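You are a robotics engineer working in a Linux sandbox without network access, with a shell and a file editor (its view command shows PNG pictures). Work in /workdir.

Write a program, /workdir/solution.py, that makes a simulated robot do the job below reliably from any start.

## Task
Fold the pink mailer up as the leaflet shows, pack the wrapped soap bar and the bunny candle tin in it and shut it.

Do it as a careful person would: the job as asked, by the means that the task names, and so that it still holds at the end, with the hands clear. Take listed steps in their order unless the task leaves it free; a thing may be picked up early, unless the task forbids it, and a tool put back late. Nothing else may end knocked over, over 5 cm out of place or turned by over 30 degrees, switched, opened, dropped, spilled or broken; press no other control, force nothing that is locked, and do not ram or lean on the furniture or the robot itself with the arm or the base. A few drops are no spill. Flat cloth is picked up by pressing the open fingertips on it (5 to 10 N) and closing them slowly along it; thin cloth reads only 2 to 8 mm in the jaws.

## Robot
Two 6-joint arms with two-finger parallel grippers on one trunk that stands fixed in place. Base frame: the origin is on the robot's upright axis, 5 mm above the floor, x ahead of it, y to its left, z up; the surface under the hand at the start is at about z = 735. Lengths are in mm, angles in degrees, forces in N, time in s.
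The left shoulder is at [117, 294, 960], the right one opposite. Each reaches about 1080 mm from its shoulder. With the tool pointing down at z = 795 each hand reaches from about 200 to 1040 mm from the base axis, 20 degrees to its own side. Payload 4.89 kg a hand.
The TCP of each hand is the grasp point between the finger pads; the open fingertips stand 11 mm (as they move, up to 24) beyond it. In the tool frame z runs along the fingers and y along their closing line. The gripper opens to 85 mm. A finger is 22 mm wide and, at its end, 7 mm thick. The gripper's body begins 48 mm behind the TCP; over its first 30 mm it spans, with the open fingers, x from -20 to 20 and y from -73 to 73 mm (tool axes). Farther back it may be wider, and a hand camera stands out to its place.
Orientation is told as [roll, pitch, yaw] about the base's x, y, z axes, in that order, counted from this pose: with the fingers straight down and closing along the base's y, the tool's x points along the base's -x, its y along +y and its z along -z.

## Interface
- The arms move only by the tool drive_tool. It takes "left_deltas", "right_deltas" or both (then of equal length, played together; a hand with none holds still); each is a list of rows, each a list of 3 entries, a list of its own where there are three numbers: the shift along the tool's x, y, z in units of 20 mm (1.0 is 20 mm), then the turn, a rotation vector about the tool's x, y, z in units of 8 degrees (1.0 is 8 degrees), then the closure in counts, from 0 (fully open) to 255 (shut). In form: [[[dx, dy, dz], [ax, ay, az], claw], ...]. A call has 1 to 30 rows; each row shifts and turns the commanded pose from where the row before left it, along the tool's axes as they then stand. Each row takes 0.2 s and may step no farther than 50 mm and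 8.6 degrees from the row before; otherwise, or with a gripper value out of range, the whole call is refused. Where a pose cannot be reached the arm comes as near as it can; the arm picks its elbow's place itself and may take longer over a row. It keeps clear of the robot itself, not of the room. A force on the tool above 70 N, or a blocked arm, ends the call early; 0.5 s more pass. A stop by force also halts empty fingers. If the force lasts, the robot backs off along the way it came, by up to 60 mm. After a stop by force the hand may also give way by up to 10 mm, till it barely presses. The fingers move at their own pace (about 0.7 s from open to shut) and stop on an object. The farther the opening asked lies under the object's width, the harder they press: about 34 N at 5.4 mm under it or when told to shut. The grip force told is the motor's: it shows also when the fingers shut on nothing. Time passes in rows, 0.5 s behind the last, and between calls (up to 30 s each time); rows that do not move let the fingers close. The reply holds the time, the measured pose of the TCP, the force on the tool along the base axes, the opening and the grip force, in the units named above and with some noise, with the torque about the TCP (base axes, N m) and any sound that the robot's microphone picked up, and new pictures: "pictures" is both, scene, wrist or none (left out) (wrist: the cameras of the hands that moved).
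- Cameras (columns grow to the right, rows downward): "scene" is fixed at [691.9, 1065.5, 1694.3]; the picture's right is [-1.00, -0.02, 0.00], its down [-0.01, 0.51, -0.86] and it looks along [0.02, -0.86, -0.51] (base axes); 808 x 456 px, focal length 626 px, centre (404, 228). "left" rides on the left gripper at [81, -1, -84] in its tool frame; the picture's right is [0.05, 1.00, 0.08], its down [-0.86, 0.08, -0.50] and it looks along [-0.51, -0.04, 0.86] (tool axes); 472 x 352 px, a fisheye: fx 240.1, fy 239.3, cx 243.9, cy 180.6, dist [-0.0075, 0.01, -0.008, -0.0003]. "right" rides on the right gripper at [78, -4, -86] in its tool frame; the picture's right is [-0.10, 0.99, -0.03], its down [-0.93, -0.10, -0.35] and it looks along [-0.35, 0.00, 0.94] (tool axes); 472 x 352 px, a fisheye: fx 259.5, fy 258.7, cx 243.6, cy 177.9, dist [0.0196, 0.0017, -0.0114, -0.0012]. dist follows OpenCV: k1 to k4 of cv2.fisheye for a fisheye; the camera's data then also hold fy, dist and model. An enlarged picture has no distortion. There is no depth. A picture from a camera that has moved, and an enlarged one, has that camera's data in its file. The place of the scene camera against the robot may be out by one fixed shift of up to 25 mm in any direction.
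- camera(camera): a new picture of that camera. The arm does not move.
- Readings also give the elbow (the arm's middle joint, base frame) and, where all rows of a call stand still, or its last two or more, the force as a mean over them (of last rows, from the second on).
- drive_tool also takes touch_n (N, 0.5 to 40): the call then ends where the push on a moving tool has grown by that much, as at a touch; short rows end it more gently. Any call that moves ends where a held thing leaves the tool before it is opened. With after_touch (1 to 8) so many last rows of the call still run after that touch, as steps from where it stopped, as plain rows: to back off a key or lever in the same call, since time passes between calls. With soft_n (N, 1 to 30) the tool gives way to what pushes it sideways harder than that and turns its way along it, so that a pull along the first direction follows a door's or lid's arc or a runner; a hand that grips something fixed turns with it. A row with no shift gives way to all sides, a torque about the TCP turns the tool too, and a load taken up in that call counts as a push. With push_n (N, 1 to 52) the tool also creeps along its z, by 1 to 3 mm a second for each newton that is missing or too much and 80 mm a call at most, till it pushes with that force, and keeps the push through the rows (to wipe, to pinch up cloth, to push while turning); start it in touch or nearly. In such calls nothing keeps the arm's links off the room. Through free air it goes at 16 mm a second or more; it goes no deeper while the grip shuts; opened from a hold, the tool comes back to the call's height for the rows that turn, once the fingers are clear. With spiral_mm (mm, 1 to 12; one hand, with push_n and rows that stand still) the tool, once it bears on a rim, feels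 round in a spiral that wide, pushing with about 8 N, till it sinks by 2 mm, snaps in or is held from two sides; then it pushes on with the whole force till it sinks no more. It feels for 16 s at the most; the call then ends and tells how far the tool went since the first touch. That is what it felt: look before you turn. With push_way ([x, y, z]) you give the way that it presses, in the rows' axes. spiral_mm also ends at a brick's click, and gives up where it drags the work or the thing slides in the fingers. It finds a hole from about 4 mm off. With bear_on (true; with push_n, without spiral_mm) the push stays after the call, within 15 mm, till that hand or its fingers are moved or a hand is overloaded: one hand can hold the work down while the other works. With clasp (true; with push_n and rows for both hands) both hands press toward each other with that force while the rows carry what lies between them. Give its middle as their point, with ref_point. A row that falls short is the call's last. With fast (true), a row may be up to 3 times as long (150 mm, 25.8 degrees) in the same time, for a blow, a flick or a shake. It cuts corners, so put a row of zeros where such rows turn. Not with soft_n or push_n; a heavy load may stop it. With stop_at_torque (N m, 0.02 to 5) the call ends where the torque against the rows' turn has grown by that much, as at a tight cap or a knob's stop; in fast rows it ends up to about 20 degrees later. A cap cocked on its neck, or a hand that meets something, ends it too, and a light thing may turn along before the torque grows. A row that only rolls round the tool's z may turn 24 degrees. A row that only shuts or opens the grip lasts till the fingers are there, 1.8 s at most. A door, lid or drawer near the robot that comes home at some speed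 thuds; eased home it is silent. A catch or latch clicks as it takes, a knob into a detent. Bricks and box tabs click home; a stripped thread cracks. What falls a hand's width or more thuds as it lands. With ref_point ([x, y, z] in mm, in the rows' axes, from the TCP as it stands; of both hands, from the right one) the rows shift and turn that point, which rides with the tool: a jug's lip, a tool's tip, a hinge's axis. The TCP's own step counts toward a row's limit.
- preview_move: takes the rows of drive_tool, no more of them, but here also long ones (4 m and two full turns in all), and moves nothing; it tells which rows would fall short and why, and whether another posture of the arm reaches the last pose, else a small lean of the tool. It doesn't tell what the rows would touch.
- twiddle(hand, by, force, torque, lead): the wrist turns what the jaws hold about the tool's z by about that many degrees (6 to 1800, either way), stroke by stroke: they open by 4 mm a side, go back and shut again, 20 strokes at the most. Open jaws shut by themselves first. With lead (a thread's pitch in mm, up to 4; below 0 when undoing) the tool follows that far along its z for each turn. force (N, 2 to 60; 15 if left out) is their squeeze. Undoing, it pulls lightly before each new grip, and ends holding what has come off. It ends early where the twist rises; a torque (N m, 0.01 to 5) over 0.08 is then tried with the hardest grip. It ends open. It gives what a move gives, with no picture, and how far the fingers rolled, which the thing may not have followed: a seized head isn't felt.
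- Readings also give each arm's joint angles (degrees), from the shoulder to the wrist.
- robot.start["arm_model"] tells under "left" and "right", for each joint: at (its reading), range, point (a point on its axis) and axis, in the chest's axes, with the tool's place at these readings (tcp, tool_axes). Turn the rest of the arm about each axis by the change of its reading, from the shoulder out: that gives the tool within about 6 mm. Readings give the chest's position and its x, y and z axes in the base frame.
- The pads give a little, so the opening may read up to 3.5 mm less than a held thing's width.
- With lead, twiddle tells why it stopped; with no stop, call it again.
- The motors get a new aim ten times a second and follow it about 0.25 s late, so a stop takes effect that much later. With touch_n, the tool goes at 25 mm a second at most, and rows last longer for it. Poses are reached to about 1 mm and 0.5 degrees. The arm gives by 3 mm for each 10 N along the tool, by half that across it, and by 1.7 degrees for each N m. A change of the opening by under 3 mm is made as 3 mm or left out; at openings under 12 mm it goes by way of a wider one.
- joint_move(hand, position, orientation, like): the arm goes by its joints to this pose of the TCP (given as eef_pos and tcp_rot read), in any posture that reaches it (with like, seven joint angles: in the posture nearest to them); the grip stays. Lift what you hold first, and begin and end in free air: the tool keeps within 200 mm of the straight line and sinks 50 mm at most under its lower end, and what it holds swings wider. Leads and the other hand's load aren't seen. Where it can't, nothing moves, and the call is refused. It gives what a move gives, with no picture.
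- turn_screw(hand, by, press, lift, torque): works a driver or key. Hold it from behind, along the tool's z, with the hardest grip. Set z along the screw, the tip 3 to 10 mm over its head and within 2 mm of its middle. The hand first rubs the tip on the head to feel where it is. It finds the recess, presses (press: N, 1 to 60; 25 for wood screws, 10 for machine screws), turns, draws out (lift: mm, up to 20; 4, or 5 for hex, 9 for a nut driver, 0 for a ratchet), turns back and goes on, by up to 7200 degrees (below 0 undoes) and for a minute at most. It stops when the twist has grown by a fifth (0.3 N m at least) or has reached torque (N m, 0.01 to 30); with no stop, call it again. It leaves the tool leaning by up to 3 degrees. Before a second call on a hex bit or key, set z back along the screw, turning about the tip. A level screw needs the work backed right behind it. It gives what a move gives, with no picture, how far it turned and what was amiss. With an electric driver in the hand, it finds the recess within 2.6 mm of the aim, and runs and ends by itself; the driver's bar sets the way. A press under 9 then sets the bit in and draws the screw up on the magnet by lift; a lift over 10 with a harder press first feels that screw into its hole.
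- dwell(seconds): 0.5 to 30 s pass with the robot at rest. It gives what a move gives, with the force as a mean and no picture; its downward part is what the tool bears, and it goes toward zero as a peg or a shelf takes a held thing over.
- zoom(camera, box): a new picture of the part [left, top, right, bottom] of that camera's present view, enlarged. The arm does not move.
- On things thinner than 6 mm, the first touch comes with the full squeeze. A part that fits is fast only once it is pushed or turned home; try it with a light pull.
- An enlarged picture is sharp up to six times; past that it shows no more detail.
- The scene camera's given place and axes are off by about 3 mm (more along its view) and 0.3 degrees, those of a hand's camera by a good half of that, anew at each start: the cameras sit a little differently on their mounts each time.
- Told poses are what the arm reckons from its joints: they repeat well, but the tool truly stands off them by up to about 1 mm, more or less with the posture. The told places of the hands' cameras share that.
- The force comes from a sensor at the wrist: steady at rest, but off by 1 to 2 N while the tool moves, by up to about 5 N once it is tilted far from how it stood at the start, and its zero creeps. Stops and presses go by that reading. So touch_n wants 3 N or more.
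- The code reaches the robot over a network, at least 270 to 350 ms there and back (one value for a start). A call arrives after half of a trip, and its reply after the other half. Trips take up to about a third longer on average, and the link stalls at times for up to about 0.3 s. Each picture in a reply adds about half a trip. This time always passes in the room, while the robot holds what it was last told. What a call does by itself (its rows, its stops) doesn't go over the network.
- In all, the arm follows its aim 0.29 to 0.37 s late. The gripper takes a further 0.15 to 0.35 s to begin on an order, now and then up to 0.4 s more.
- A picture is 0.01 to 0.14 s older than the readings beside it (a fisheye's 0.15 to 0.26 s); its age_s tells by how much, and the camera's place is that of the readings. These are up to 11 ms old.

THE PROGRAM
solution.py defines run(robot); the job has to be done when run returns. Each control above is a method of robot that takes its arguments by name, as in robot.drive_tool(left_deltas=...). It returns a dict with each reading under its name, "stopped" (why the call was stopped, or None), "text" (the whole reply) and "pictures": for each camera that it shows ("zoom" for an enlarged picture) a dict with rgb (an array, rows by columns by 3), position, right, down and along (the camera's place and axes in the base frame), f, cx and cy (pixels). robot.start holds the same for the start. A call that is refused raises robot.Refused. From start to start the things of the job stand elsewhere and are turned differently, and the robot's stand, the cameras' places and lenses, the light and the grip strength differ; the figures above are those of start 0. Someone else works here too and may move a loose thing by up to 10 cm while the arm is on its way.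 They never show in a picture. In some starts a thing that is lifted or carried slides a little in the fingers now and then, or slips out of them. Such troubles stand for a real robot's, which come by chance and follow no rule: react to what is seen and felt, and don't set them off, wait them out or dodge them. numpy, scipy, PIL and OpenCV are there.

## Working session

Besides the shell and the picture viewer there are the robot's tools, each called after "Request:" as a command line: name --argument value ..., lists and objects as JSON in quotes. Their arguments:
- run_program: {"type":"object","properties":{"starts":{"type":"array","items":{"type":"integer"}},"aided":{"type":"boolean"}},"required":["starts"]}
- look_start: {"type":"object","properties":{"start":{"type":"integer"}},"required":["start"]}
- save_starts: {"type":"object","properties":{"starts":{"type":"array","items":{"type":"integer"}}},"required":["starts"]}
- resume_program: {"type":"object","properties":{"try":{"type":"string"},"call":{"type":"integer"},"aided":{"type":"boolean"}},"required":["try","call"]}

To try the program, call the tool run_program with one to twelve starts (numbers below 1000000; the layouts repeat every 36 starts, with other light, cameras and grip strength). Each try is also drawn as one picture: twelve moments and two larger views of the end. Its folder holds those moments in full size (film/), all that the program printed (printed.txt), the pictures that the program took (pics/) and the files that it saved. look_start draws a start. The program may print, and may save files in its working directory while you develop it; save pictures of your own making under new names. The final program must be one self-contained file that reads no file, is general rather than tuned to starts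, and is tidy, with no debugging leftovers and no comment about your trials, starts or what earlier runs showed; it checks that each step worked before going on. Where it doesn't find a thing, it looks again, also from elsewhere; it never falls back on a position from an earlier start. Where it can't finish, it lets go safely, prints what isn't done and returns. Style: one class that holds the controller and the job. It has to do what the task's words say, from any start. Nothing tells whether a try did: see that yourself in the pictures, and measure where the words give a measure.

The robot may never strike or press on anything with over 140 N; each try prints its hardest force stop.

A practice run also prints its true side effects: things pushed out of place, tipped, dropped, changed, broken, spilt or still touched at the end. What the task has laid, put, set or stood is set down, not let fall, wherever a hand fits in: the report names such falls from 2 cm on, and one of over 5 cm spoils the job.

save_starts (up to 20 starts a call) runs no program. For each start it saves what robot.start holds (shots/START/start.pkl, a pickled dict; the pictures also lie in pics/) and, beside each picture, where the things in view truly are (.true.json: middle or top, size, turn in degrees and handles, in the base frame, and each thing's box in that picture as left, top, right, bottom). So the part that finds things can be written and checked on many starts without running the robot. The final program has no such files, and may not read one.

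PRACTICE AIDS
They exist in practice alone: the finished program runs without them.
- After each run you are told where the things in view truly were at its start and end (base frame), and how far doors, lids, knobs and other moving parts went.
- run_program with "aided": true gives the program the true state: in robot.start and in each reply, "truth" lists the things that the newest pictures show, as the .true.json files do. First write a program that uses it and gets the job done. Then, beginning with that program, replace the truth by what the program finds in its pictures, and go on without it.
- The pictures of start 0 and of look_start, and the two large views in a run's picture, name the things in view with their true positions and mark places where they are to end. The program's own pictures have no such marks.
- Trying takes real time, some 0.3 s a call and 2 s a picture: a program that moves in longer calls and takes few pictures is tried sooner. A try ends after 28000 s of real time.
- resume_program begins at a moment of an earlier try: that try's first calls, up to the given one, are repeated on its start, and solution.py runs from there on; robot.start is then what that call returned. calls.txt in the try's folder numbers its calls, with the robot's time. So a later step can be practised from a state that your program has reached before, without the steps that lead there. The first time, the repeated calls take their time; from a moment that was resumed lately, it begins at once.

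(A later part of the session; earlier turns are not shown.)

```bash
cd /workdir && wc -l src/* dev.py && cat mk && cat S && cat L && cat src/a_geometry.py src/b_model.py
```

```text
  188 src/a_geometry.py
  215 src/b_model.py
  129 src/c_poses.py
  293 src/d_move.py
  191 src/e_see.py
  400 src/f_steps.py
   80 dev.py
 1496 total
#!/usr/bin/env python3
# mk [last [rundir first]]   (env RETRY=1: use the retry loop);  mk final
import sys,glob,zlib,os,py_compile
a=sys.argv[1:]; s=''.join(open(f).read() for f in sorted(glob.glob('/workdir/src/*.py')))
if a!=['final']:
    s+=open('/workdir/dev.py').read()+f'LAST={a[0] if a else 99};FIRST={a[2] if len(a)>1 else 0};RETRY={os.environ.get("RETRY",0)};TRUTH={os.environ.get("TRUTH",0)}\n'
    if len(a)>1:
        b=open(f'/workdir/runs/{a[1]}/state{a[2]}.pkl','rb').read(); s+=f'STATE={zlib.compress(b)}\n'
        import pickle; print('resume',a[1],'call',pickle.loads(b)[1])
open('/workdir/solution.py','w').write(s); py_compile.compile('/workdir/solution.py',doraise=True)
#!/bin/bash
# S run : one summary per start
for d in /workdir/runs/$1_start*; do echo "## ${d##*/} $(grep -m1 '  spot' $d/log.txt | sed 's/  */ /g')"; grep -E '^FAIL|^END|Error' $d/log.txt | sed 's/RuntimeError//; s/  */ /g' | cut -c1-200; done
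#!/bin/bash
# L start [from-step [grep]] : log of the newest run of that start, without uneventful lines
d=$(ls -d /workdir/runs/*_start$1 | tail -1); echo "## $d"; sed -n "/^== ${2:-}/,\$p" $d/log.txt | grep -vE '^#[0-9]+ [a-z_]+:[0-9]+ ([rl] e\[[-0-3 ]*\] F\[ ?(-?[0-5] *){3}\] o[0-9]+ )+ *$' | grep -E "${3:-.}" | sed 's/  */ /g; s/\[ /[/g' | cut -c1-230
"""Fold the pink mailer, pack the soap bar and the candle tin in it, and shut it.

Lengths are in mm and angles in degrees. A hand is named by its side g: +1 right, -1 left.
The mailer's frame has its origin under the middle of the base, X to the right and Y toward the lid.
A pose is the TCP's position, its rotation matrix and the jaws' opening.
"""
import re
from functools import partial
from itertools import product

import cv2
import numpy as np
from scipy import ndimage
from scipy.optimize import least_squares
from scipy.spatial.transform import Rotation

HANDS = (1, -1)
NAME = {1: "right", -1: "left"}


# ---------------------------------------------------------------- geometry

def vec(*a):
    return np.array(a, float)


def sin(a):
    return np.sin(np.radians(a))


def cos(a):
    return np.cos(np.radians(a))


def norm(v):
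    return np.linalg.norm(v, axis=-1)


def wrap(a):
    return (a + 180) % 360 - 180


def turn(x=0.0, y=0.0, z=0.0):
    """Rotation matrix of a rotation vector."""
    return cv2.Rodrigues(np.radians([x, y, z]))[0]


def turn_between(A, B):
    """Rotation vector that leads from A to B, in A's axes."""
    return Rotation.from_matrix(A.T @ B).as_rotvec(degrees=True)


UP = vec(0, 0, 1)
FLIP_X = np.diag([-1.0, 1, 1])
FLIP_Y = np.diag([1.0, -1, 1])


def aim(camera, x=0.0, y=0.0):
    """Fingers down with the camera at this azimuth, the wrist then leaning toward +x and +y."""
    return turn(-y, x) @ turn(z=camera) @ np.diag([1.0, -1, -1])


def unaim(R):
    """The arguments of aim that give R."""
    back = -R[:, 2]
    lean = back[:2] / np.sinc(np.arccos(np.clip(back[2], -1, 1)) / np.pi)
    x, y = np.degrees(lean)
    side = turn(y, -x) @ R[:, 0]
    return vec(np.degrees(np.arctan2(side[1], side[0])), x, y)


def shifted(pose, x=0.0, y=0.0, z=0.0):
    return (pose[0] + vec(x, y, z), *pose[1:])


def backed(pose, distance):
    return (pose[0] - distance * pose[1][:, 2], *pose[1:])


def opened(pose, opening):
    return pose[0], pose[1], opening


def placed(frame, pose, g=1):
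    """Base-frame pose of a pose given in frame (x, y, z, yaw); mirrored in X for g = -1."""
    p, R = np.asarray(pose[0], float), pose[1]
    if g < 0:
        p, R = p @ FLIP_X, FLIP_X @ R @ FLIP_Y
    B = turn(z=frame[3])
    return (frame[:3] + p @ B.T, B @ R, *pose[2:])


def located(frame, points):
    """Base-frame places of points given in frame."""
    return frame[:3] + np.asarray(points) @ turn(z=frame[3]).T


def stacked(poses):
    return np.array([q[0] for q in poses], float), np.array([q[1] for q in poses])


# ---------------------------------------------------------------- the arms

ARM_ROOT = vec(60, 420, 960)
UPPER_ARM, FOREARM, WRIST_ASIDE, WRIST_BACK, TOOL = 425, 392, 134, 100, 242
TRUNK_FRONT = 120
JOINT_RANGE = np.array([[-170, 170], [-95, 112], [-90, 159], [-66, 273], [15, 165], [-175, 175]])
HAND_BALLS = np.array([(0, 0, -18, 28), (0, 35, -58, 30), (0, -35, -58, 30), (82, 0, -100, 26),
                       (45, 0, -118, 22), (-42, 0, -102, 27), (0, 0, -105, 44), (0, 0, -150, 44),
                       (0, 0, -195, 46), (0, 0, -242, 50), (0, 0, -275, 46)], float)
BALL_RADII = np.r_[HAND_BALLS[:, 3], 55, 50, 62, 48, 48, 52, 75, 75]


def posture(g, p, R):
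    """For arrays of tool poses: joint angles, spare reach and the centres of balls that cover the arm."""
    balls = p[:, None] + HAND_BALLS[:, :3] @ R.transpose(0, 2, 1)
    if g > 0:
        p, R = p @ FLIP_Y, FLIP_Y @ R @ FLIP_Y
    z = R[:, :, 2]
    wrist3 = p - TOOL * z - ARM_ROOT
    swing = np.arctan2(wrist3[:, 1], wrist3[:, 0]) + np.arcsin(np.minimum(1, WRIST_ASIDE / norm(wrist3[:, :2])))
    ahead = np.column_stack([np.cos(swing), np.sin(swing), 0 * swing])
    aside = np.cross(UP, ahead)
    link = np.cross(z, aside)
    link /= norm(link)[:, None]
    wrist2 = wrist3 - WRIST_BACK * link
    wrist1 = wrist2 + WRIST_ASIDE * aside
    span = norm(wrist1)
    bend = np.arccos(np.clip((span ** 2 - UPPER_ARM ** 2 - FOREARM ** 2) / (2 * UPPER_ARM * FOREARM), -1, 1))
    pitch = (np.arctan2((wrist1 * ahead).sum(1), wrist1[:, 2])
             - np.arctan2(FOREARM * np.sin(bend), UPPER_ARM + FOREARM * np.cos(bend)))
    joints = np.column_stack([
        -swing, pitch, bend, pitch + bend + np.arctan2(link[:, 2], (link * ahead).sum(1)),
        np.arccos(np.clip(-(z * aside).sum(1), -1, 1)),
        np.arctan2(-(link * R[:, :, 1]).sum(1), -(link * R[:, :, 0]).sum(1))])
    elbow = UPPER_ARM * (ahead * np.sin(pitch)[:, None] + UP * np.cos(pitch)[:, None])
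    forearm = [wrist1 + k * (elbow - wrist1) for k in (0, 0.25, 0.5, 0.75, 1)]
    links = ARM_ROOT + np.stack([wrist2, (wrist1 + wrist2) / 2, *forearm, elbow - WRIST_ASIDE * aside], 1)
    if g > 0:
        links = links @ FLIP_Y
    return np.degrees(joints), UPPER_ARM + FOREARM - span, np.concatenate([balls, links], 1)


def arm_gap(a, b):
    """Least gap between two arms, given by the centres of their balls."""
    gaps = norm(a[..., :, None, :] - b[..., None, :, :]) - BALL_RADII[:, None] - BALL_RADII
    return gaps.min((-1, -2))


def sweep(g, start, goals, step=40):
    """Poses, a row apart, that lead from start through the goals, rolling the way the last joint allows."""
    poses = []
    for goal in goals:
        a, change = unaim(start[1]), wrap(unaim(goal[1]) - unaim(start[1]))
        ways = []
        for extra in (0, -360 * np.sign(change[0])) if abs(change[0]) > 20 else (0,):
            roll = change + vec(extra, 0, 0)
            n = int(np.ceil(max(norm(goal[0] - start[0]) / step, norm(roll) / 7.2, 1)))
            ways.append([(start[0] + k * (goal[0] - start[0]), aim(*(a + k * roll)), goal[2])
                         for k in np.linspace(0, 1, n + 1)])
        if len(ways) > 1:
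            ways.sort(key=lambda way: np.abs(np.diff(posture(g, *stacked(way))[0][:, 5])).sum())
        poses += ways[0][1:]
        start = goal
    return poses


def tip_length(opening):
    """How far the fingertips stand beyond the TCP."""
    return np.sqrt(57.2 ** 2 - (opening / 2 - 5.5) ** 2) - 33


def touching(point, way, R, opening=0, fingers=(-1, 1)):
    """Pose in which the part of the fingertips that leads along way is at point."""
    corners = np.array([(sx * x, sy * (opening / 2 + y), tip_length(opening) - z)
                        for sx in (-1, 1) for sy in fingers
                        for x, y, z in ((11, 0, 0), (11, 6.3, 0), (7.5, 12, 6))]) @ R.T
    lead = corners @ way
    weight = np.exp((lead - lead.max()) / 1.5)
    middle = weight @ corners / weight.sum()
    return point - middle - way * (lead.max() - middle @ way), R, opening


def tip_at(point, R, edge=0):
    """Pose with the middle of the shut fingertips, or their edge toward +-x of the tool, at point."""
    return vec(*point) - R @ vec(11 * edge, 0, 24), R, 0


# ---------------------------------------------------------------- the mailer

CARD = 2.8
HALF_WIDTH, HALF_DEPTH, WALL, LID = 93.2, 51.5, 63.0, 99.5
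BLANK_MIDDLE = vec(0, 50, 0)
ITEMS = {"tin": (52, 52, 18, 0.8), "soap": (81, 51, 21, 0.93)}  # length, width, height, share of that box filled
MAP_MIDDLE, MAP_HALF, MAP_STEP = (700, 0), (600, 1000), 10


def make_panels():
    """name: (parent, point on the hinge, hinge axis, outline in the flat blank)."""
    def whole(half):
        return np.array(half + [(-x, y) for x, y in half[::-1]], float)

    panels = {
        "base": (None, None, None, whole([(93.2, -51.5), (93.2, 51.5)])),
        "front": ("base", (0, -51.5), (-1, 0), whole([(5, -105), (10.5, -114.3), (90.6, -114.3), (90.6, -51.5)])),
        "back": ("base", (0, 51.5), (1, 0), whole([(90.6, 51.5), (90.6, 114.5)])),
        "lid": ("back", (0, 114.5), (1, 0), whole([(82.6, 114.5), (82.6, 214)])),
        "tuck": ("lid", (0, 214), (1, 0),
                 whole([(77.5, 214), (77.5, 249), (75.8, 257.2), (71, 264.4), (64, 269.1), (55.5, 270.8)]))}
    ear = np.array([(89.9, 54.8), (133.5, 54.8), (137.4, 58.7), (137.4, 96.5), (112.5, 111), (89.9, 112.5)])
    for g in HANDS:
        for name, parent, hinge, outline in (
                ("front ear", "front", 89.9, ear * (1, -1)),
                ("back ear", "back", 89.9, ear),
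                ("outer", "base", 93.2, [(93.2, -53), (156.3, -53), (156.3, 53), (93.2, 53)]),
                ("rim", ("outer", g), 156.3, [(156.3, -48.8), (163.2, -48.5), (163.2, 48.5), (156.3, 48.8)]),
                ("inner", ("rim", g), 163.2, [(163.2, -48.5), (224, -45.7), (224, -9.5), (227, -8), (227, 8),
                                              (224, 9.5), (224, 45.7), (163.2, 48.5)]),
                ("wing", "lid", 82, [(82, 117.3), (91, 118.3), (100, 122), (109, 128), (118, 136), (127, 147),
                                     (136, 159.3), (136, 188.5), (82, 207.7)])):
            panels[name, g] = (parent, (g * hinge, 0), (0, -g), np.array(outline) * (g, 1))
    return panels


PANELS = make_panels()


def make_edge_samples():
    """Points along both faces' outlines: their panel's index, their place and the outline's direction."""
    samples = []
    for index, (_, _, _, outline) in enumerate(PANELS.values()):
        for a, b in zip(outline, np.roll(outline, -1, 0)):
            n = int(norm(b - a) / 6)
            samples += [(index, *(a + (b - a) * (i + 0.5) / n), z, *((b - a) / norm(b - a)), 0)
                        for i in range(n) for z in (-CARD / 2, CARD / 2)]
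    samples = np.array(samples)
    return samples[:, 0].astype(int), samples[:, 1:4], samples[:, 4:]


EDGE_PANEL, EDGE_POINT, EDGE_WAY = make_edge_samples()


def panel_frames(frame, folds):
    """name: (rotation, shift) that take a flat panel to its place, for these fold angles."""
    frames = {"base": (turn(z=frame[3]), frame[:3] + UP * CARD / 2)}
    for name, (parent, hinge, axis, _) in PANELS.items():
        if parent:
            R, t = frames[parent]
            Q, h = turn(*(vec(*axis) * folds.get(name, 0))), vec(*hinge, 0)
            frames[name] = (R @ Q, t + R @ (h - Q @ h))
    return frames


def folded(frame, folds, panel, points):
    """Places of points of the flat blank that lie on the panels with these indices."""
    R, t = (np.array(part)[panel] for part in zip(*panel_frames(frame, folds).values()))
    return np.einsum("nij,nj->ni", R, points) + t


def silhouette(frame, folds, to_pixels, shape):
    """Mask of the mailer in a picture of this shape."""
    mask = np.zeros(shape[:2], np.uint8)
    for name, (R, t) in panel_frames(frame, folds).items():
        corners = PANELS[name][3]
        steps = np.linspace(0, 1, 4, endpoint=False)[:, None]
        ring = (corners[:, None] + steps * (np.roll(corners, -1, 0) - corners)[:, None]).reshape(-1, 2)
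        for z in np.linspace(-CARD / 2, CARD / 2, 4):
            pixels = to_pixels(ring @ R[:, :2].T + t + z * R[:, 2])
            cv2.fillPoly(mask, [np.round(pixels * 16).astype(np.int32)], 1, shift=4)
    return mask


# ---------------------------------------------------------------- pictures

def project(view, points, mount=np.zeros(6)):
    """Pixels of base-frame points; mount corrects the camera's place and turn, in the tool's axes."""
    axes = turn(*view["tool"] @ mount[3:]) @ np.column_stack([view["right"], view["down"], view["along"]])
    x, y, z = np.moveaxis((points - view["position"] - view["tool"] @ mount[:3]) @ axes, -1, 0)
    if view.get("model") == "fisheye":
        r = np.hypot(x, y) + 1e-9
        angle = np.minimum(np.arctan2(r, z), 1.4)
        scale = angle * np.polyval([*view["dist"][::-1], 1], angle ** 2) / r
    else:
        scale = 1 / np.maximum(z, 1)
    return np.stack([view["cx"] + view["f"] * scale * x,
                     view["cy"] + view.get("fy", view["f"]) * scale * y], -1)


def sample(image, pixels):
    """Values of a float image at an array (rows, columns, 2) of pixels; NaN outside it."""
    return cv2.remap(image, pixels.astype(np.float32), None, cv2.INTER_LINEAR, borderValue=(np.nan,) * 4)


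def make_view(picture, g, pose, other_arm=()):
    """Adds layers to a hand's picture; they are NaN on the robot.

    colour: log colours. red: their red less their green. pale: 0 on wood, 1 on white things and on lit card.
    card: like pale, and 1 on card in the shade too. cut: high on the card's thin white edges.
    """
    rgb = cv2.GaussianBlur(picture["rgb"].astype(np.float32), (0, 0), 0.7)
    black = (rgb[..., 0] < 0.33 * np.percentile(rgb[..., 0], 70)) & (rgb[..., 0] < 1.5 * rgb[..., 1] + 8)
    hidden = ndimage.binary_opening(black, np.ones((4, 4))).astype(np.uint8)
    p, R, opening = pose
    view = dict(picture, hand=g, tool=R)
    for side in (-1, 1):
        finger = np.array([(x, side * (opening / 2 + y), tip_length(opening) - z)
                           for x in (-12, 12) for y, z in ((-1, -1), (9, -1), (14, 7), (32, 50), (-1, 50))])
        cv2.fillConvexPoly(hidden, cv2.convexHull(project(view, p + finger @ R.T).astype(np.int32)), 1)
    for ball, radius in zip(other_arm, BALL_RADII):
        sight = ball - view["position"]
        if sight @ view["along"] > 0.3 * norm(sight):
            cv2.circle(hidden, project(view, ball).astype(int).tolist(), int(view["f"] * radius / norm(sight)), 1, -1)
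    colour = np.log(rgb + 6)
    colour[ndimage.binary_dilation(hidden, iterations=4)] = np.nan
    red, yellow = colour[..., 0] - colour[..., 1], colour[..., 1] - colour[..., 2]
    card = min(np.nanpercentile(yellow, 2), 0.08)
    wood = np.median(np.append(yellow[yellow > card + 0.13], card + 0.25))
    pale = ((wood - yellow) / (wood - card)).astype(np.float32)
    shaded = (red - np.median(np.append(red[np.abs(pale) < 0.3], np.float32(0.2))) - 0.05) / 0.15
    return dict(view, colour=colour, red=red, pale=pale, card=np.maximum(pale, np.minimum(shaded, 1)),
                cut=np.clip(5 * ndimage.black_tophat(np.nan_to_num(red), 9) - 0.15, 0, 0.6))


def plane_grid(middle, half, step):
    """Level grid of points round middle: rows go along y and columns along x."""
    x, y = np.meshgrid(*(np.arange(-h, h + 0.1, step) for h in np.broadcast_to(half, 2)))
    return np.asarray(middle, float) + np.dstack([x, y, 0 * x])


def mean_of_known(layers, fill):
    """Mean over the first axis of what is not NaN."""
    count = np.isfinite(layers).sum(0)
    return np.where(count, np.nansum(layers, 0) / np.maximum(count, 1), fill).astype(np.float32)


def match_edges(view, mount, frame, folds, reach):
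    """Pairs the mailer's predicted outline with the card's edge in the picture, up to reach mm away.

    Returns the indices of the edge samples that found a partner, the partners' pixels, the outward
    normals scaled to mm a pixel, and how many samples should have been in sight.
    """
    points = folded(frame, folds, EDGE_PANEL, EDGE_POINT)
    pixels = project(view, points, mount)
    way = project(view, folded(frame, folds, EDGE_PANEL, EDGE_POINT + EDGE_WAY), mount) - pixels
    normal = way[:, ::-1] * (1, -1) / (norm(way)[:, None] + 1e-9)
    mask = silhouette(frame, folds, lambda q: 4 * project(view, q, mount), 4 * np.array(view["pale"].shape))
    cover = sample(mask.astype(np.float32), 4 * (pixels[:, None] + vec(-4, -0.5, 0.5, 4)[:, None] * normal[:, None]))
    ahead = (cover[:, 2] + cover[:, 3] < 0.5) & (cover[:, 0] > 0.5)
    behind = (cover[:, 0] + cover[:, 1] < 0.5) & (cover[:, 3] > 0.5)
    normal[behind] *= -1
    index = np.flatnonzero(ahead | behind)
    if not len(index):
        return index, pixels[:0], normal[:0], 0
    pixels, normal = pixels[index], normal[index]
    scale = norm(points[index] - view["position"]) / view["f"]
    along = np.arange(-40, 40.1, 0.5)
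    profile = sample(view["card"], pixels[:, None] + along[:, None] * normal[:, None])
    kernel = np.r_[np.ones(7), 0, -np.ones(7)] / 7
    step = ndimage.correlate1d(np.clip(profile, -0.1, 1.1), kernel, axis=1)
    in_sight = np.isfinite(step[:, len(along) // 2])
    away = np.abs(along) * scale[:, None] / (reach + 1.5 * scale[:, None])
    step = np.nan_to_num(step) * (away < 1) * (1 - 0.3 * away)
    best = np.clip(step.argmax(1), 8, len(along) - 9)
    found = in_sight & (step.max(1) > 0.25)
    near = np.take_along_axis(profile, best[:, None] + np.arange(-8, 9), 1)
    inside, outside = near[:, :4].mean(1, keepdims=True), near[:, -4:].mean(1, keepdims=True)
    share = np.clip((near[:, 4:-4] - outside) / np.maximum(inside - outside, 0.1), 0.15, 0.85)
    offset = along[best] + (share - 0.5).sum(1) * 0.5 / 0.7
    found &= np.isfinite(offset)
    partners = pixels + offset[:, None] * normal
    return index[found], partners[found], (normal * scale[:, None])[found], in_sight.sum()


def standing_out(colours, window):
    """How much whiter than the table round it each cell of a grid of log colours is."""
    white = colours @ vec(-1, 1, 0.6)
    known = np.isfinite(white)
    if not known.any():
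        return white
    nearest = ndimage.distance_transform_edt(~known, return_distances=False, return_indices=True)
    level = np.median(white[known])
    coded = np.clip((white[tuple(nearest)] - level) * 100 + 128, 0, 255).astype(np.uint8)
    return white - level - (cv2.medianBlur(coded, window) - 128.0) / 100


def white_blobs(white, grid):
    """Compact white patches of a level grid, as (middle, yaw, length, width, share of that box filled, contrast)."""
    step = grid[0, 1, 0] - grid[0, 0, 0]
    smooth = cv2.GaussianBlur(white, (0, 0), 12 / step)
    closed = ndimage.grey_closing(white, size=2 * round(4 / step) + 1)
    peaks = (smooth == ndimage.maximum_filter(smooth, round(70 / step))) & (smooth > 0.08)
    blobs = []
    for peak in map(tuple, np.argwhere(peaks)):
        labels = ndimage.label(ndimage.binary_fill_holes(closed > 0.62 * smooth[peak]))[0]
        cells = grid[labels == labels[peak]][:, :2]
        if labels[peak] and 800 < len(cells) * step ** 2 < 8000:
            middle, (a, b), yaw = cv2.minAreaRect(cells.astype(np.float32))
            a, b = a + step / 2, b + step / 2
            filled = len(cells) * step ** 2 / (a * b)
            blobs.append((vec(*middle), yaw + 90 * (b > a), max(a, b), min(a, b), filled, smooth[peak]))
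    return blobs
```

```bash
cd /workdir && cat src/c_poses.py src/d_move.py
```

```text
# ---------------------------------------------------------------- the right hand's poses in the mailer's frame

HOME = (vec(265, -10, 190), aim(-45), 0)
LOOKOUT = (vec(135, -15, 280), aim(0, 8), 85)
OVERHEAD = (vec(0, -20, 280), aim(-90, 0, -12), 85)
CALIBRATION = [(vec(-10, 40, 260), aim(-165), 85), OVERHEAD, LOOKOUT]
LEDGE = aim(180, 50)


def pressing(x, y, z, R, opening=0):
    return touching(vec(x, y, z), -UP, R, opening)


HOLD_BASE = pressing(35, -8, CARD, aim(-90, 0, -12), 85)
HOLD_SIDE = pressing(170, 0, CARD, aim(0, 25), 74)
HOLD_INSIDE = pressing(42, 10, CARD, aim(-55, 5, -19))
HOLD_RIM = tip_at((98.5, -22, 64.5), aim(0, 17))
IN_FRONT = (vec(140, -65, 200), aim(-65, 10, -12), 0)
WAY_INSIDE = [IN_FRONT, shifted(HOLD_INSIDE, 15, -60, 95), shifted(HOLD_INSIDE, 5, -28, 50), shifted(HOLD_INSIDE, 0, -6, 20)]


def blend(table, x):
    """Row of a table, interpolated at x in its first column."""
    table = np.array(table, float)
    return [np.interp(x, table[:, 0], column) for column in table.T[1:]]


def wall_face(x, side, angle, radius):
    """Point on the outside of the front (side -1) or back (+1) wall, folded to this angle."""
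    return vec(x, side * (HALF_DEPTH + radius * cos(angle) + CARD / 2 * sin(angle)),
               radius * sin(angle) + CARD / 2 * (1 - cos(angle)))


def front_pinch(camera, lean, tilt=0, lift=0):
    return (vec(0, -HALF_DEPTH - 34 * sin(tilt), CARD / 2 + 34 * cos(tilt) + lift),
            turn(tilt) @ aim(camera, lean), 0)


def under_lid(angle, x=58):
    return tip_at((x, HALF_DEPTH + 200 * cos(angle), CARD / 2 + 200 * sin(angle)), LEDGE, 1)


def back_push(angle):
    """Fingertips behind the raised lid; they slide down on to the back wall as it folds over."""
    radius, x, y = blend([(98, 155, 28, 24), (112, 110, 18, 20), (128, 55, 10, 8), (150, 58, 10, 0)], angle)
    return touching(wall_face(20, 1, angle, radius), vec(0, -sin(angle), cos(angle)), aim(180, x, y))


def ear_push(side, angle):
    """Fingertips low on the outside of a front (side -1) or back (+1) ear."""
    R = aim(*blend([(-30, 35, 38, 18), (0, 35, 40, 12), (30, 25, 38, 0), (60, 0, 28, -10), (90, -30, 16, -16),
                    (120, -50, 8, -18), (150, -70, 4, -22), (175, -85, 2, -25)] if side > 0 else
                   [(-30, -110, -5, -18), (0, -110, 4, -17), (30, -120, 15, -19), (60, -135, 25, -16),
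                    (90, -145, 20, -9), (120, -135, 12, -5), (150, -115, 7, -3), (175, -95, 2, -2)], angle))
    along, way = vec(cos(angle), -side * sin(angle), 0), vec(-sin(angle), -side * cos(angle), 0)
    p = touching(vec(89.9, side * HALF_DEPTH, 0) + 37 * along - CARD / 2 * way, way, R)[0]
    return vec(p[0], p[1], pressing(0, 0, 7, R)[0][2]), R, 0


def beside_ear(side):
    return shifted(ear_push(side, -30), 30, 12 * side)


def inner_face(outer, rim, slope, radius, y):
    """Point on the inner side wall's outside, and the way to push it, for these angles of the side."""
    way = vec(-sin(slope), 0, cos(slope))
    parts = ((WALL, outer), (6.9, outer + rim), (radius, slope))
    return vec(HALF_WIDTH, y, CARD / 2) + sum(n * vec(cos(a), 0, sin(a)) for n, a in parts) - CARD / 2 * way, way


def side_push(outer, bend, radius):
    """Fingertips under the inner side wall, which is bent this far against the outer one."""
    return tip_at(inner_face(outer, 10, outer + bend, radius, -21)[0], aim(0, outer / 4, -outer / 9), -1)


def straddle(slope, radius, lean, forward, camera=-90):
    """One finger on the inner side wall and, once that has come over, the other outside the outer wall."""
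    R = turn(forward * -camera / 90) @ aim(camera, lean)
    point, way = inner_face(90, np.interp(slope, (235, 270), (12, 60)), slope, radius,
                            -10 * (1 + camera / 90) + 1.4 * (forward - 22))
    opening = max(0, (95 - point[0]) / cos(lean) * np.interp(slope, (140, 175), (0, 1)))
    return touching(point, way, R, opening, (-np.sign(R[0, 1]),) if opening else (-1, 1))


def astride(height, opening):
    """Jaws either side of a rolled side wall, with the palm at about this height."""
    return vec(90, 11, height - 30.7), aim(-90, 0, -35), opening


def wing_push(angle):
    R = aim(-90, *blend([(-20, 20, 8), (0, 20, 5), (45, 26, 5), (90, 30, -15), (120, 20, -32), (170, 3, -38)], angle))
    along, way = vec(cos(angle), -sin(angle), 0), vec(-sin(angle), -cos(angle), 0)
    hinge = vec(82, np.interp(angle, (-20, 0, 60, 120, 160), (55, 46, 44, 54, 60)), 112)
    return touching(hinge + 42 * along - CARD / 2 * way, way, R)


def tuck_drag(lean, bend, radius):
    """Front finger of the open jaws on the tuck flap, with the lid leaning forward by lean."""
    way = vec(0, -cos(lean + bend), -sin(lean + bend))
    point = vec(20, 49, 64.4) + sum(n * vec(0, -sin(a), cos(a)) for n, a in ((LID, lean), (radius, lean + bend)))
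    return touching(point - CARD / 2 * way, way, aim(0), 50, (1,))


def lid_close(forward, height, lean):
    """Open jaws over the lid's front fold, the front fingertip this far from the lid's hinge."""
    R = aim(0, 0, -lean)
    return vec(20, 50.2 - forward, 64.4 + height) - R @ vec(0, 25, tip_length(50)), R, 50


def item_grip(name, lean):
    """Open jaws round the soap or the tin, in a frame under its middle with Y along it."""
    _, width, height, _ = ITEMS[name]
    R = aim(-90, 0, -lean)
    return vec(0, 0, height - 16.3 + 11 * abs(sin(lean))) - R[:, 2] * tip_length(width), R, 85


PACKING_LEANS, FREE_LEANS = (28, 22), (20, 0, -20, 38, -38)
EVERY_HAND = stacked([HOME, *CALIBRATION, HOLD_SIDE, HOLD_INSIDE, tip_at((242, -21, 0), aim(0)), astride(64, 9),
                      *(shifted(ear_push(side, angle), y=4 * side - 4) for side in (-1, 1) for angle in (-30, 30, 60, 160)),
                      beside_ear(1), shifted(beside_ear(-1), y=-8),
                      shifted(wing_push(-20), 60, 0, 30), wing_push(158),
                      shifted(item_grip("soap", 28), 0, -40, 90)])
LID_HAND = stacked([tip_at((0, 290, 0), aim(-90)), under_lid(5, 92), under_lid(70), back_push(80),
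                    back_push(160), lid_close(130, -12, 0), tuck_drag(-8, 25, 46)])
FLOOR_NEEDED = np.array([(x, y, 0) for half, near, far in ((260, -55, 55), (165, -95, 115), (140, 115, 210), (110, 210, 275),
                                                           (20, 275, 305))
                         for x in np.linspace(-half, half, half // 12 + 2) for y in np.linspace(near, far, 6)])


class MailerJob:
    """The controller and the job."""

    def __init__(self, robot):
        self.robot = robot
        self.reading = robot.start
        self.pose = {g: self.measured(g) for g in HANDS}
        self.clicks = self.attempt = 0
        self.load = {}
        self.mount = {g: np.zeros(6) for g in HANDS}
        self.frame = vec(700, 0, 740, 0)
        self.folds = {}
        self.springy = set()
        self.items = {}
        self.packed = []
        self.table = self.heights = self.distances = self.spot = self.lid_hand = self.free_side = None

    # ------------------------------------------------------------ moving

    def measured(self, g):
        angles = self.reading[NAME[g] + "_tcp_rot"]
        R = Rotation.from_euler("xyz", angles, degrees=True).as_matrix() @ aim(180)
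        return vec(*self.reading[NAME[g] + "_eef_pos"]), R, min(self.reading[NAME[g] + "_opening"], 85)

    def force(self, g):
        return vec(*self.reading[NAME[g] + "_contact_force"])

    def local(self, point, g=1):
        """A base-frame point in the mailer's frame, mirrored for the left hand."""
        return (point - self.frame[:3]) @ turn(z=self.frame[3]) * vec(g, 1, 1)

    def fingertip(self, g, edge=0):
        p, R, _ = self.measured(g)
        return self.local(p + R @ vec(11 * edge, 0, 24), g)

    def load_lost(self):
        return any(self.measured(g)[2] < width - min(4.5, 0.6 * width) for g, width in self.load.items())

    def play(self, ways, rest=0, **options):
        """Drives the hands through poses that are a row apart, then rests; tells whether a touch ended it."""
        count = max(map(len, ways.values())) + rest
        ways = {g: (way + way[-1:] * count)[:count] for g, way in ways.items()}
        done = 0
        while done < count:
            deltas = {}
            for g, way in ways.items():
                rows = deltas[NAME[g] + "_deltas"] = []
                for goal in way[done:done + 30]:
                    p, R, _ = self.pose[g]
                    rows.append([((goal[0] - p) @ R / 20).tolist(), (turn_between(R, goal[1]) / 8).tolist(),
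                                 int(np.clip(round(255 - 3 * goal[2]), 0, 255))])
                    self.pose[g] = goal
            try:
                self.reading = self.robot.drive_tool(**deltas, **options)
                stop = self.reading["stopped"] or ("out of reach" in self.reading["text"] and "out of reach")
                self.clicks += "click" in self.reading["text"]
            except self.robot.Refused as refusal:
                stop = f"refused: {refusal}"
            if not stop and not self.load_lost():
                done += 30
                continue
            # After any stop both hands go on from their measured poses.
            pressing_on = {g: [pose] for g, pose in self.pose.items()
                           if g not in ways and norm(pose[0] - self.measured(g)[0]) > 3}
            self.pose = {g: opened(self.measured(g), self.pose[g][2]) for g in HANDS}
            if self.load_lost():
                self.load = {}
                raise RuntimeError("the load has slipped out of the jaws")
            if "held thing" not in stop and "changed by" not in stop:
                raise RuntimeError(f"a move was stopped ({stop})")
            if pressing_on:
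                self.play(pressing_on)
            if "changed by" in stop:
                return True
            done = min(done + int(re.search(r"row (\d+)|$", stop)[1] or 30), count - 1)
        return False

    def drive(self, g, *goals, step=40, **options):
        """Moves a hand through base-frame poses, at most step mm a row."""
        return self.play({g: sweep(g, self.pose[g], goals, step)}, **options)

    def move(self, g, *goals, **options):
        """Moves a hand through poses of the mailer's frame, mirrored for the left hand."""
        return self.drive(g, *(placed(self.frame, goal, g) for goal in goals), **options)

    def grip(self, g, opening):
        """Sets the jaws and returns the opening that they reach."""
        self.drive(g, opened(self.pose[g], opening), rest=3)
        return self.measured(g)[2]

    def rise(self, g, height):
        """Lifts a hand straight up, till its TCP is this high above the table."""
        lack = self.frame[2] + height - self.pose[g][0][2]
        if lack > 1:
            self.drive(g, shifted(self.pose[g], z=lack), step=25)

    def travel(self, goals):
        """Takes both hands through free air, together or in turn, whichever keeps them farther apart."""
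        ways = {g: [self.pose[g]] + sweep(g, self.pose[g], [goals.get(g, self.pose[g])]) for g in HANDS}
        balls = {g: posture(g, *stacked(ways[g]))[2] for g in HANDS}
        rows = np.arange(len(ways[1]) + len(ways[-1]))

        def gap(waits):
            return min(60, arm_gap(*(balls[g][np.clip(rows - waits[g], 0, len(ways[g]) - 1)] for g in HANDS)).min())

        waits = max(({1: 0, -1: 0}, {1: len(ways[-1]), -1: 0}, {1: 0, -1: len(ways[1])}), key=gap)
        self.play({g: ways[g][:1] * waits[g] + ways[g][1:] for g in HANDS}, rest=1)

    def gather(self, pose):
        """Takes both hands to a pose of the mailer's frame and its mirror image."""
        self.travel({g: placed(self.frame, pose, g) for g in HANDS})

    def hold(self, g, pose, force=45):
        """Brings a hand down on a base-frame pose and leaves it pressing there."""
        if norm(self.pose[g][0] - pose[0]) > 70:
            self.drive(g, backed(pose, 70))
        if self.drive(g, shifted(pose, z=12), step=5, touch_n=8):
            raise RuntimeError("the holding hand met something on its way")
        self.drive(g, shifted(pose, z=-0.3 * force), step=6)
        for _ in range(3):
            felt = self.force(g)
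            if abs(felt[2] - force) < 4:
                return
            self.drive(g, shifted(self.pose[g], *0.35 * felt[:2], 0.45 * (felt[2] - force)), step=6)
        if self.force(g)[2] < force / 2:
            raise RuntimeError("the holding hand found nothing to press on")

    def lower(self, g, depth):
        """Lowers a hand gently by at most depth, till it bears on something; returns how far it went."""
        top = self.pose[g]
        self.drive(g, shifted(top, z=-depth), step=5, touch_n=6)
        return top[0][2] - self.measured(g)[0][2]

    def release(self, g, by=10):
        self.grip(g, self.load.pop(g) + by)

    def withdraw(self):
        """Sets down what is carried and takes the hands clear, the one that holds the mailer down last."""
        for g in list(self.load):
            self.lower(g, self.fingertip(g)[2] - 4)
            self.release(g, 16)
        for g in sorted(HANDS, key=lambda hand: self.force(hand)[2]):
            if 5 < self.measured(g)[2] < 24:
                self.grip(g, 26)
            if self.fingertip(g)[2] < 170:
                eased = shifted(opened(self.measured(g), self.pose[g][2]), z=4)
                self.drive(g, eased, backed(eased, 90), step=20)
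            self.rise(g, 270)

    # ------------------------------------------------------------ planning

    def room(self, g, p, R):
        """Room to spare in each of these poses, against the arm's limits and all that stands round it."""
        joints, reach, balls = posture(g, p, R)
        heights = balls[..., 2] - self.frame[2]
        gaps = np.minimum(self.on_table(balls)[..., 1], self.clearance(balls)) - BALL_RADII
        from_trunk = (balls[:, :-5, 0] - BALL_RADII[:-5]).min(1) - TRUNK_FRONT
        from_stops = np.minimum(joints - JOINT_RANGE[:, 0], JOINT_RANGE[:, 1] - joints).min(1)
        from_table = (heights - BALL_RADII)[:, 1:].min(1)
        return np.min([gaps[:, 1:].min(1), 3 * from_table, reach - 5, from_trunk, 7 * from_stops], 0), balls

    def room_along(self, g, way):
        """Least room on a way of poses; none if the last joint would have to pass its stop."""
        rolls = posture(g, *stacked(way))[0][:, 5]
        return self.room(g, *stacked(way))[0].min() - 1000 * (np.abs(np.diff(rolls)).max() > 180)

    def clearance(self, points):
        """Distance of points from the mapped things."""
        cells = (points - vec(*np.subtract(MAP_MIDDLE, MAP_HALF), self.frame[2])) / MAP_STEP
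        return ndimage.map_coordinates(self.distances, np.moveaxis(cells, -1, 0)[::-1], order=1, mode="nearest")

    def parking(self, g, way):
        """Pose for a hand that keeps it clear of the other hand's way."""
        spots = [(vec(x, -g * y, self.frame[2] + 330), aim(180), self.pose[g][2])
                 for x in (340, 420, 500) for y in range(0, 750, 50)]
        room, balls = self.room(g, *stacked(spots))
        gap = arm_gap(balls[:, None], posture(-g, *stacked(way))[2]).min(1)
        detour = norm(stacked(spots)[0] - self.pose[g][0])
        return spots[np.argmax(np.minimum(np.minimum(2 * room, gap), 90) - detour / 50)]

    def plan_spot(self):
        """Chooses where to fold, so that both hands have room, and which hand does the lid."""
        plans = []
        for depth, left, skew in product(range(85, 330, 20), range(470, 660, 20), (0, 0.5, 1)):
            spot = vec(*located(self.table, (depth, left, 0)), skew * self.table[3] - 90)
            corners = located(spot, [(240 * g, -HALF_DEPTH, 0) for g in HANDS])
            room = min(self.clearance(located(spot, FLOOR_NEEDED)).min(), self.on_table(corners).min() - 5,
                       *(self.room(g, *placed(spot, EVERY_HAND, g))[0].min() for g in HANDS))
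            crowding = 8 * len(self.items_on(located(spot, FLOOR_NEEDED)))
            for g in HANDS:
                least = min(room, self.room(g, *placed(spot, LID_HAND, g))[0].min(), 35)
                plans.append((least - crowding - abs(spot[0] - 560) / 40 - abs(spot[1]) / 80, g, *spot))
        _, self.lid_hand, *spot = max(plans)
        self.spot = vec(*spot)
        return max(plans)[0]

    def items_on(self, floor):
        """The items that lie on or near these points of the table."""
        return [name for name, place in self.items.items()
                if norm(floor[:, :2] - place[:2]).min() < 0.58 * ITEMS[name][0] + 14]

    def plan_front_wall(self):
        """Room, lifting hand, X and camera azimuth of its finger, and the other hand's holding pose."""
        leans = np.array(list(product((25, 35, 43, 50), range(-15, 200, 15), range(0, 360, 30))))
        holds = stacked([pressing(0, 90, CARD, aim(way + spin, lean * cos(way), lean * sin(way)))
                         for lean, way, spin in leans])
        plans = []
        for g, x, camera in product(HANDS, (-60, -24, 24, 60), (-90, 90)):
            way = [placed(self.frame, tip_at((x, y, z), aim(camera)))
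                   for y, z in ((-135, 190), (-135, 0), (-62, 55), (-10, 28))]
            p, R = placed(self.frame, shifted(holds, x))
            room, balls = self.room(-g, p, R)
            room = np.minimum(room, self.room(-g, p + 120 * UP, R)[0])
            room = np.minimum(room, arm_gap(balls[:, None], posture(g, *stacked(way))[2]).min(1))
            room = np.minimum(room, min(self.room_along(g, way), 30))
            merit = room - np.abs(leans[:, 0] - 33) / 3 - 3 * np.abs(sin(leans[:, 2])) - abs(x) / 12 - camera / 40
            i = merit.argmax()
            plans.append((merit[i], room[i], g, x, camera, (p[i], R[i], 0)))
        return max(plans, key=lambda plan: plan[0])[1:]

    def plan_carry(self):
        """Room, hand, way and swept floor for taking the blank by its front wall to the folding spot."""
        here, there = self.blank_middle(), located(self.spot, BLANK_MIDDLE)
        there[2] = here[2]
        short = wrap(self.spot[3] - self.frame[3])
        plans = []
        for swing, detour in product((short, short - 360 * np.sign(short)), (0, 60, 130)):
            frames = []
            for k in np.linspace(0, 1, int(abs(swing) / 12) + 8):
                yaw = self.frame[3] + swing * np.interp(k, (detour / 700, 1 - detour / 900), (0, 1))
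                middle = here + k * (there - here) - vec(detour * abs(sin(180 * k)) ** 0.7, 0, 0)
                frames.append(vec(*middle - turn(z=yaw) @ BLANK_MIDDLE, yaw))
            outline = np.array([located(frame, EDGE_POINT) for frame in frames])
            free = self.clearance(outline).min(1)
            free = min(30, free.min() + 30 - min(30, free[0], free[-1]), outline[..., 0].min() - TRUNK_FRONT)
            swept = outline[:, ::4].reshape(-1, 3)
            free -= 6 * len(self.items_on(swept))
            for g, camera, lean in product(HANDS, (0, 180), (0, -20, 20)):
                down, up = front_pinch(camera, lean), front_pinch(camera, lean, 19, 36)
                way = [placed(frames[0], down), *(placed(frame, up) for frame in frames), placed(frames[-1], down)]
                room = min(self.room_along(g, [shifted(way[0], z=150), *way]), 30)
                plans.append((room + free - abs(lean) / 4 - abs(swing) / 20 - detour / 40, room, g, way, swept))
        return max(plans, key=lambda plan: plan[0])[1:]

    def plan_lookout(self, g, place, then):
        """Pose that shows an item from as steeply above as the arm allows, with little turn to the next pose."""
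        poses = [(place[:3] + 20 * UP - 115 * R[:, 2], R, 85)
                 for R in (aim(*a) for a in product(range(0, 360, 20), range(-36, 25, 12), range(-36, 37, 12)))]
        p, R = stacked(poses)
        room = np.minimum(self.room(g, p, R)[0], self.room(g, p + 130 * UP, R)[0])
        slant = norm((R @ vec(80, 0, -200))[:, :2])
        roll = np.abs(posture(g, p, R)[0][:, 5] - posture(g, *stacked([then]))[0][0, 5])
        return poses[np.argmax(np.minimum(room, 30) - slant / 5 - roll / 10)]

    def plan_transfer(self, name, leans, goals, hands=HANDS):
        """Room, hand, grip and way (over an item, round it, up and along) for taking it to one of these frames."""
        place = self.items[name]
        mailer = folded(self.frame, self.folds, EDGE_PANEL[::8], EDGE_POINT[::8])
        mailer = mailer[mailer[:, 2] > self.frame[2] + 15]
        yaws = product(range(0, 360, 30), [0]) if name == "tin" else product(place[3] + vec(-90, 90), (0, -24, 24))
        k = np.linspace(0, 1, 16)
        best = (-np.inf,)
        for (yaw, skew), g, lean in product(yaws, hands, leans):
            grip, start = item_grip(name, lean), vec(*place[:3], yaw + skew)
            down = [placed(start, shifted(grip, z=120)), placed(start, grip)]
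            most = min(self.room_along(g, down), 25)
            for goal, bow, pace, long in product(goals, (0, 0.25, -0.25, 0.5, -0.5), (1, 2, -2), (0, 1)):
                shift, swing = goal[:3] - start[:3], wrap(goal[3] - start[3])
                swing -= 360 * np.sign(swing) * long
                cost = abs(skew) / 3 + abs(lean - leans[0]) / 6 + abs(swing) / 25 + norm(shift) / 50 + 6 * abs(bow)
                if most - cost <= best[0]:
                    continue
                path = start[:3] + 36 * UP + np.outer(k, shift) + bow * np.outer(sin(180 * k), np.cross(UP, shift))
                turned = start[3] + swing * np.clip(abs(pace) * k - (pace < 0), 0, 1)
                way = down + [placed(vec(*point, angle), grip) for point, angle in zip(path, turned)]
                balls = posture(g, *stacked(way))[2]
                room = min(most, self.room_along(g, way), self.clearance(path + 10 * UP).min() - 25,
                           (norm(balls[:, :, None] - mailer).min(-1) - BALL_RADII).min() - 8,
                           norm(path[:, None] - mailer).min() - 50)
                best = max(best, (room - cost, room, g, grip, way), key=lambda plan: plan[0])
        return best[1:]

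    def free_places(self, name, floor):
        """Frames near the folding spot where an item would be off this floor and clear of everything else."""
        radius = 0.58 * ITEMS[name][0]
        points = located(self.spot, plane_grid((0, 120, 0), (480, 240), 30).reshape(-1, 3))
        gaps = [self.clearance(points) - 40, self.on_table(points)[:, 0] - 40, self.on_table(points)[:, 1] - 130,
                norm(points[:, None] - floor).min(1) - 30, points[:, 0] - 340]
        gaps += [norm(points - place[:3]) - 100 for other, place in self.items.items() if other != name]
        cost = (norm(points - self.items[name][:3]) + norm(points - self.spot[:3])
                - 30 * np.minimum(np.min(gaps, 0) - radius, 0))
        return [vec(*point, self.spot[3] + yaw) for point in points[np.argsort(cost)[:5]] for yaw in range(0, 360, 60)]
```

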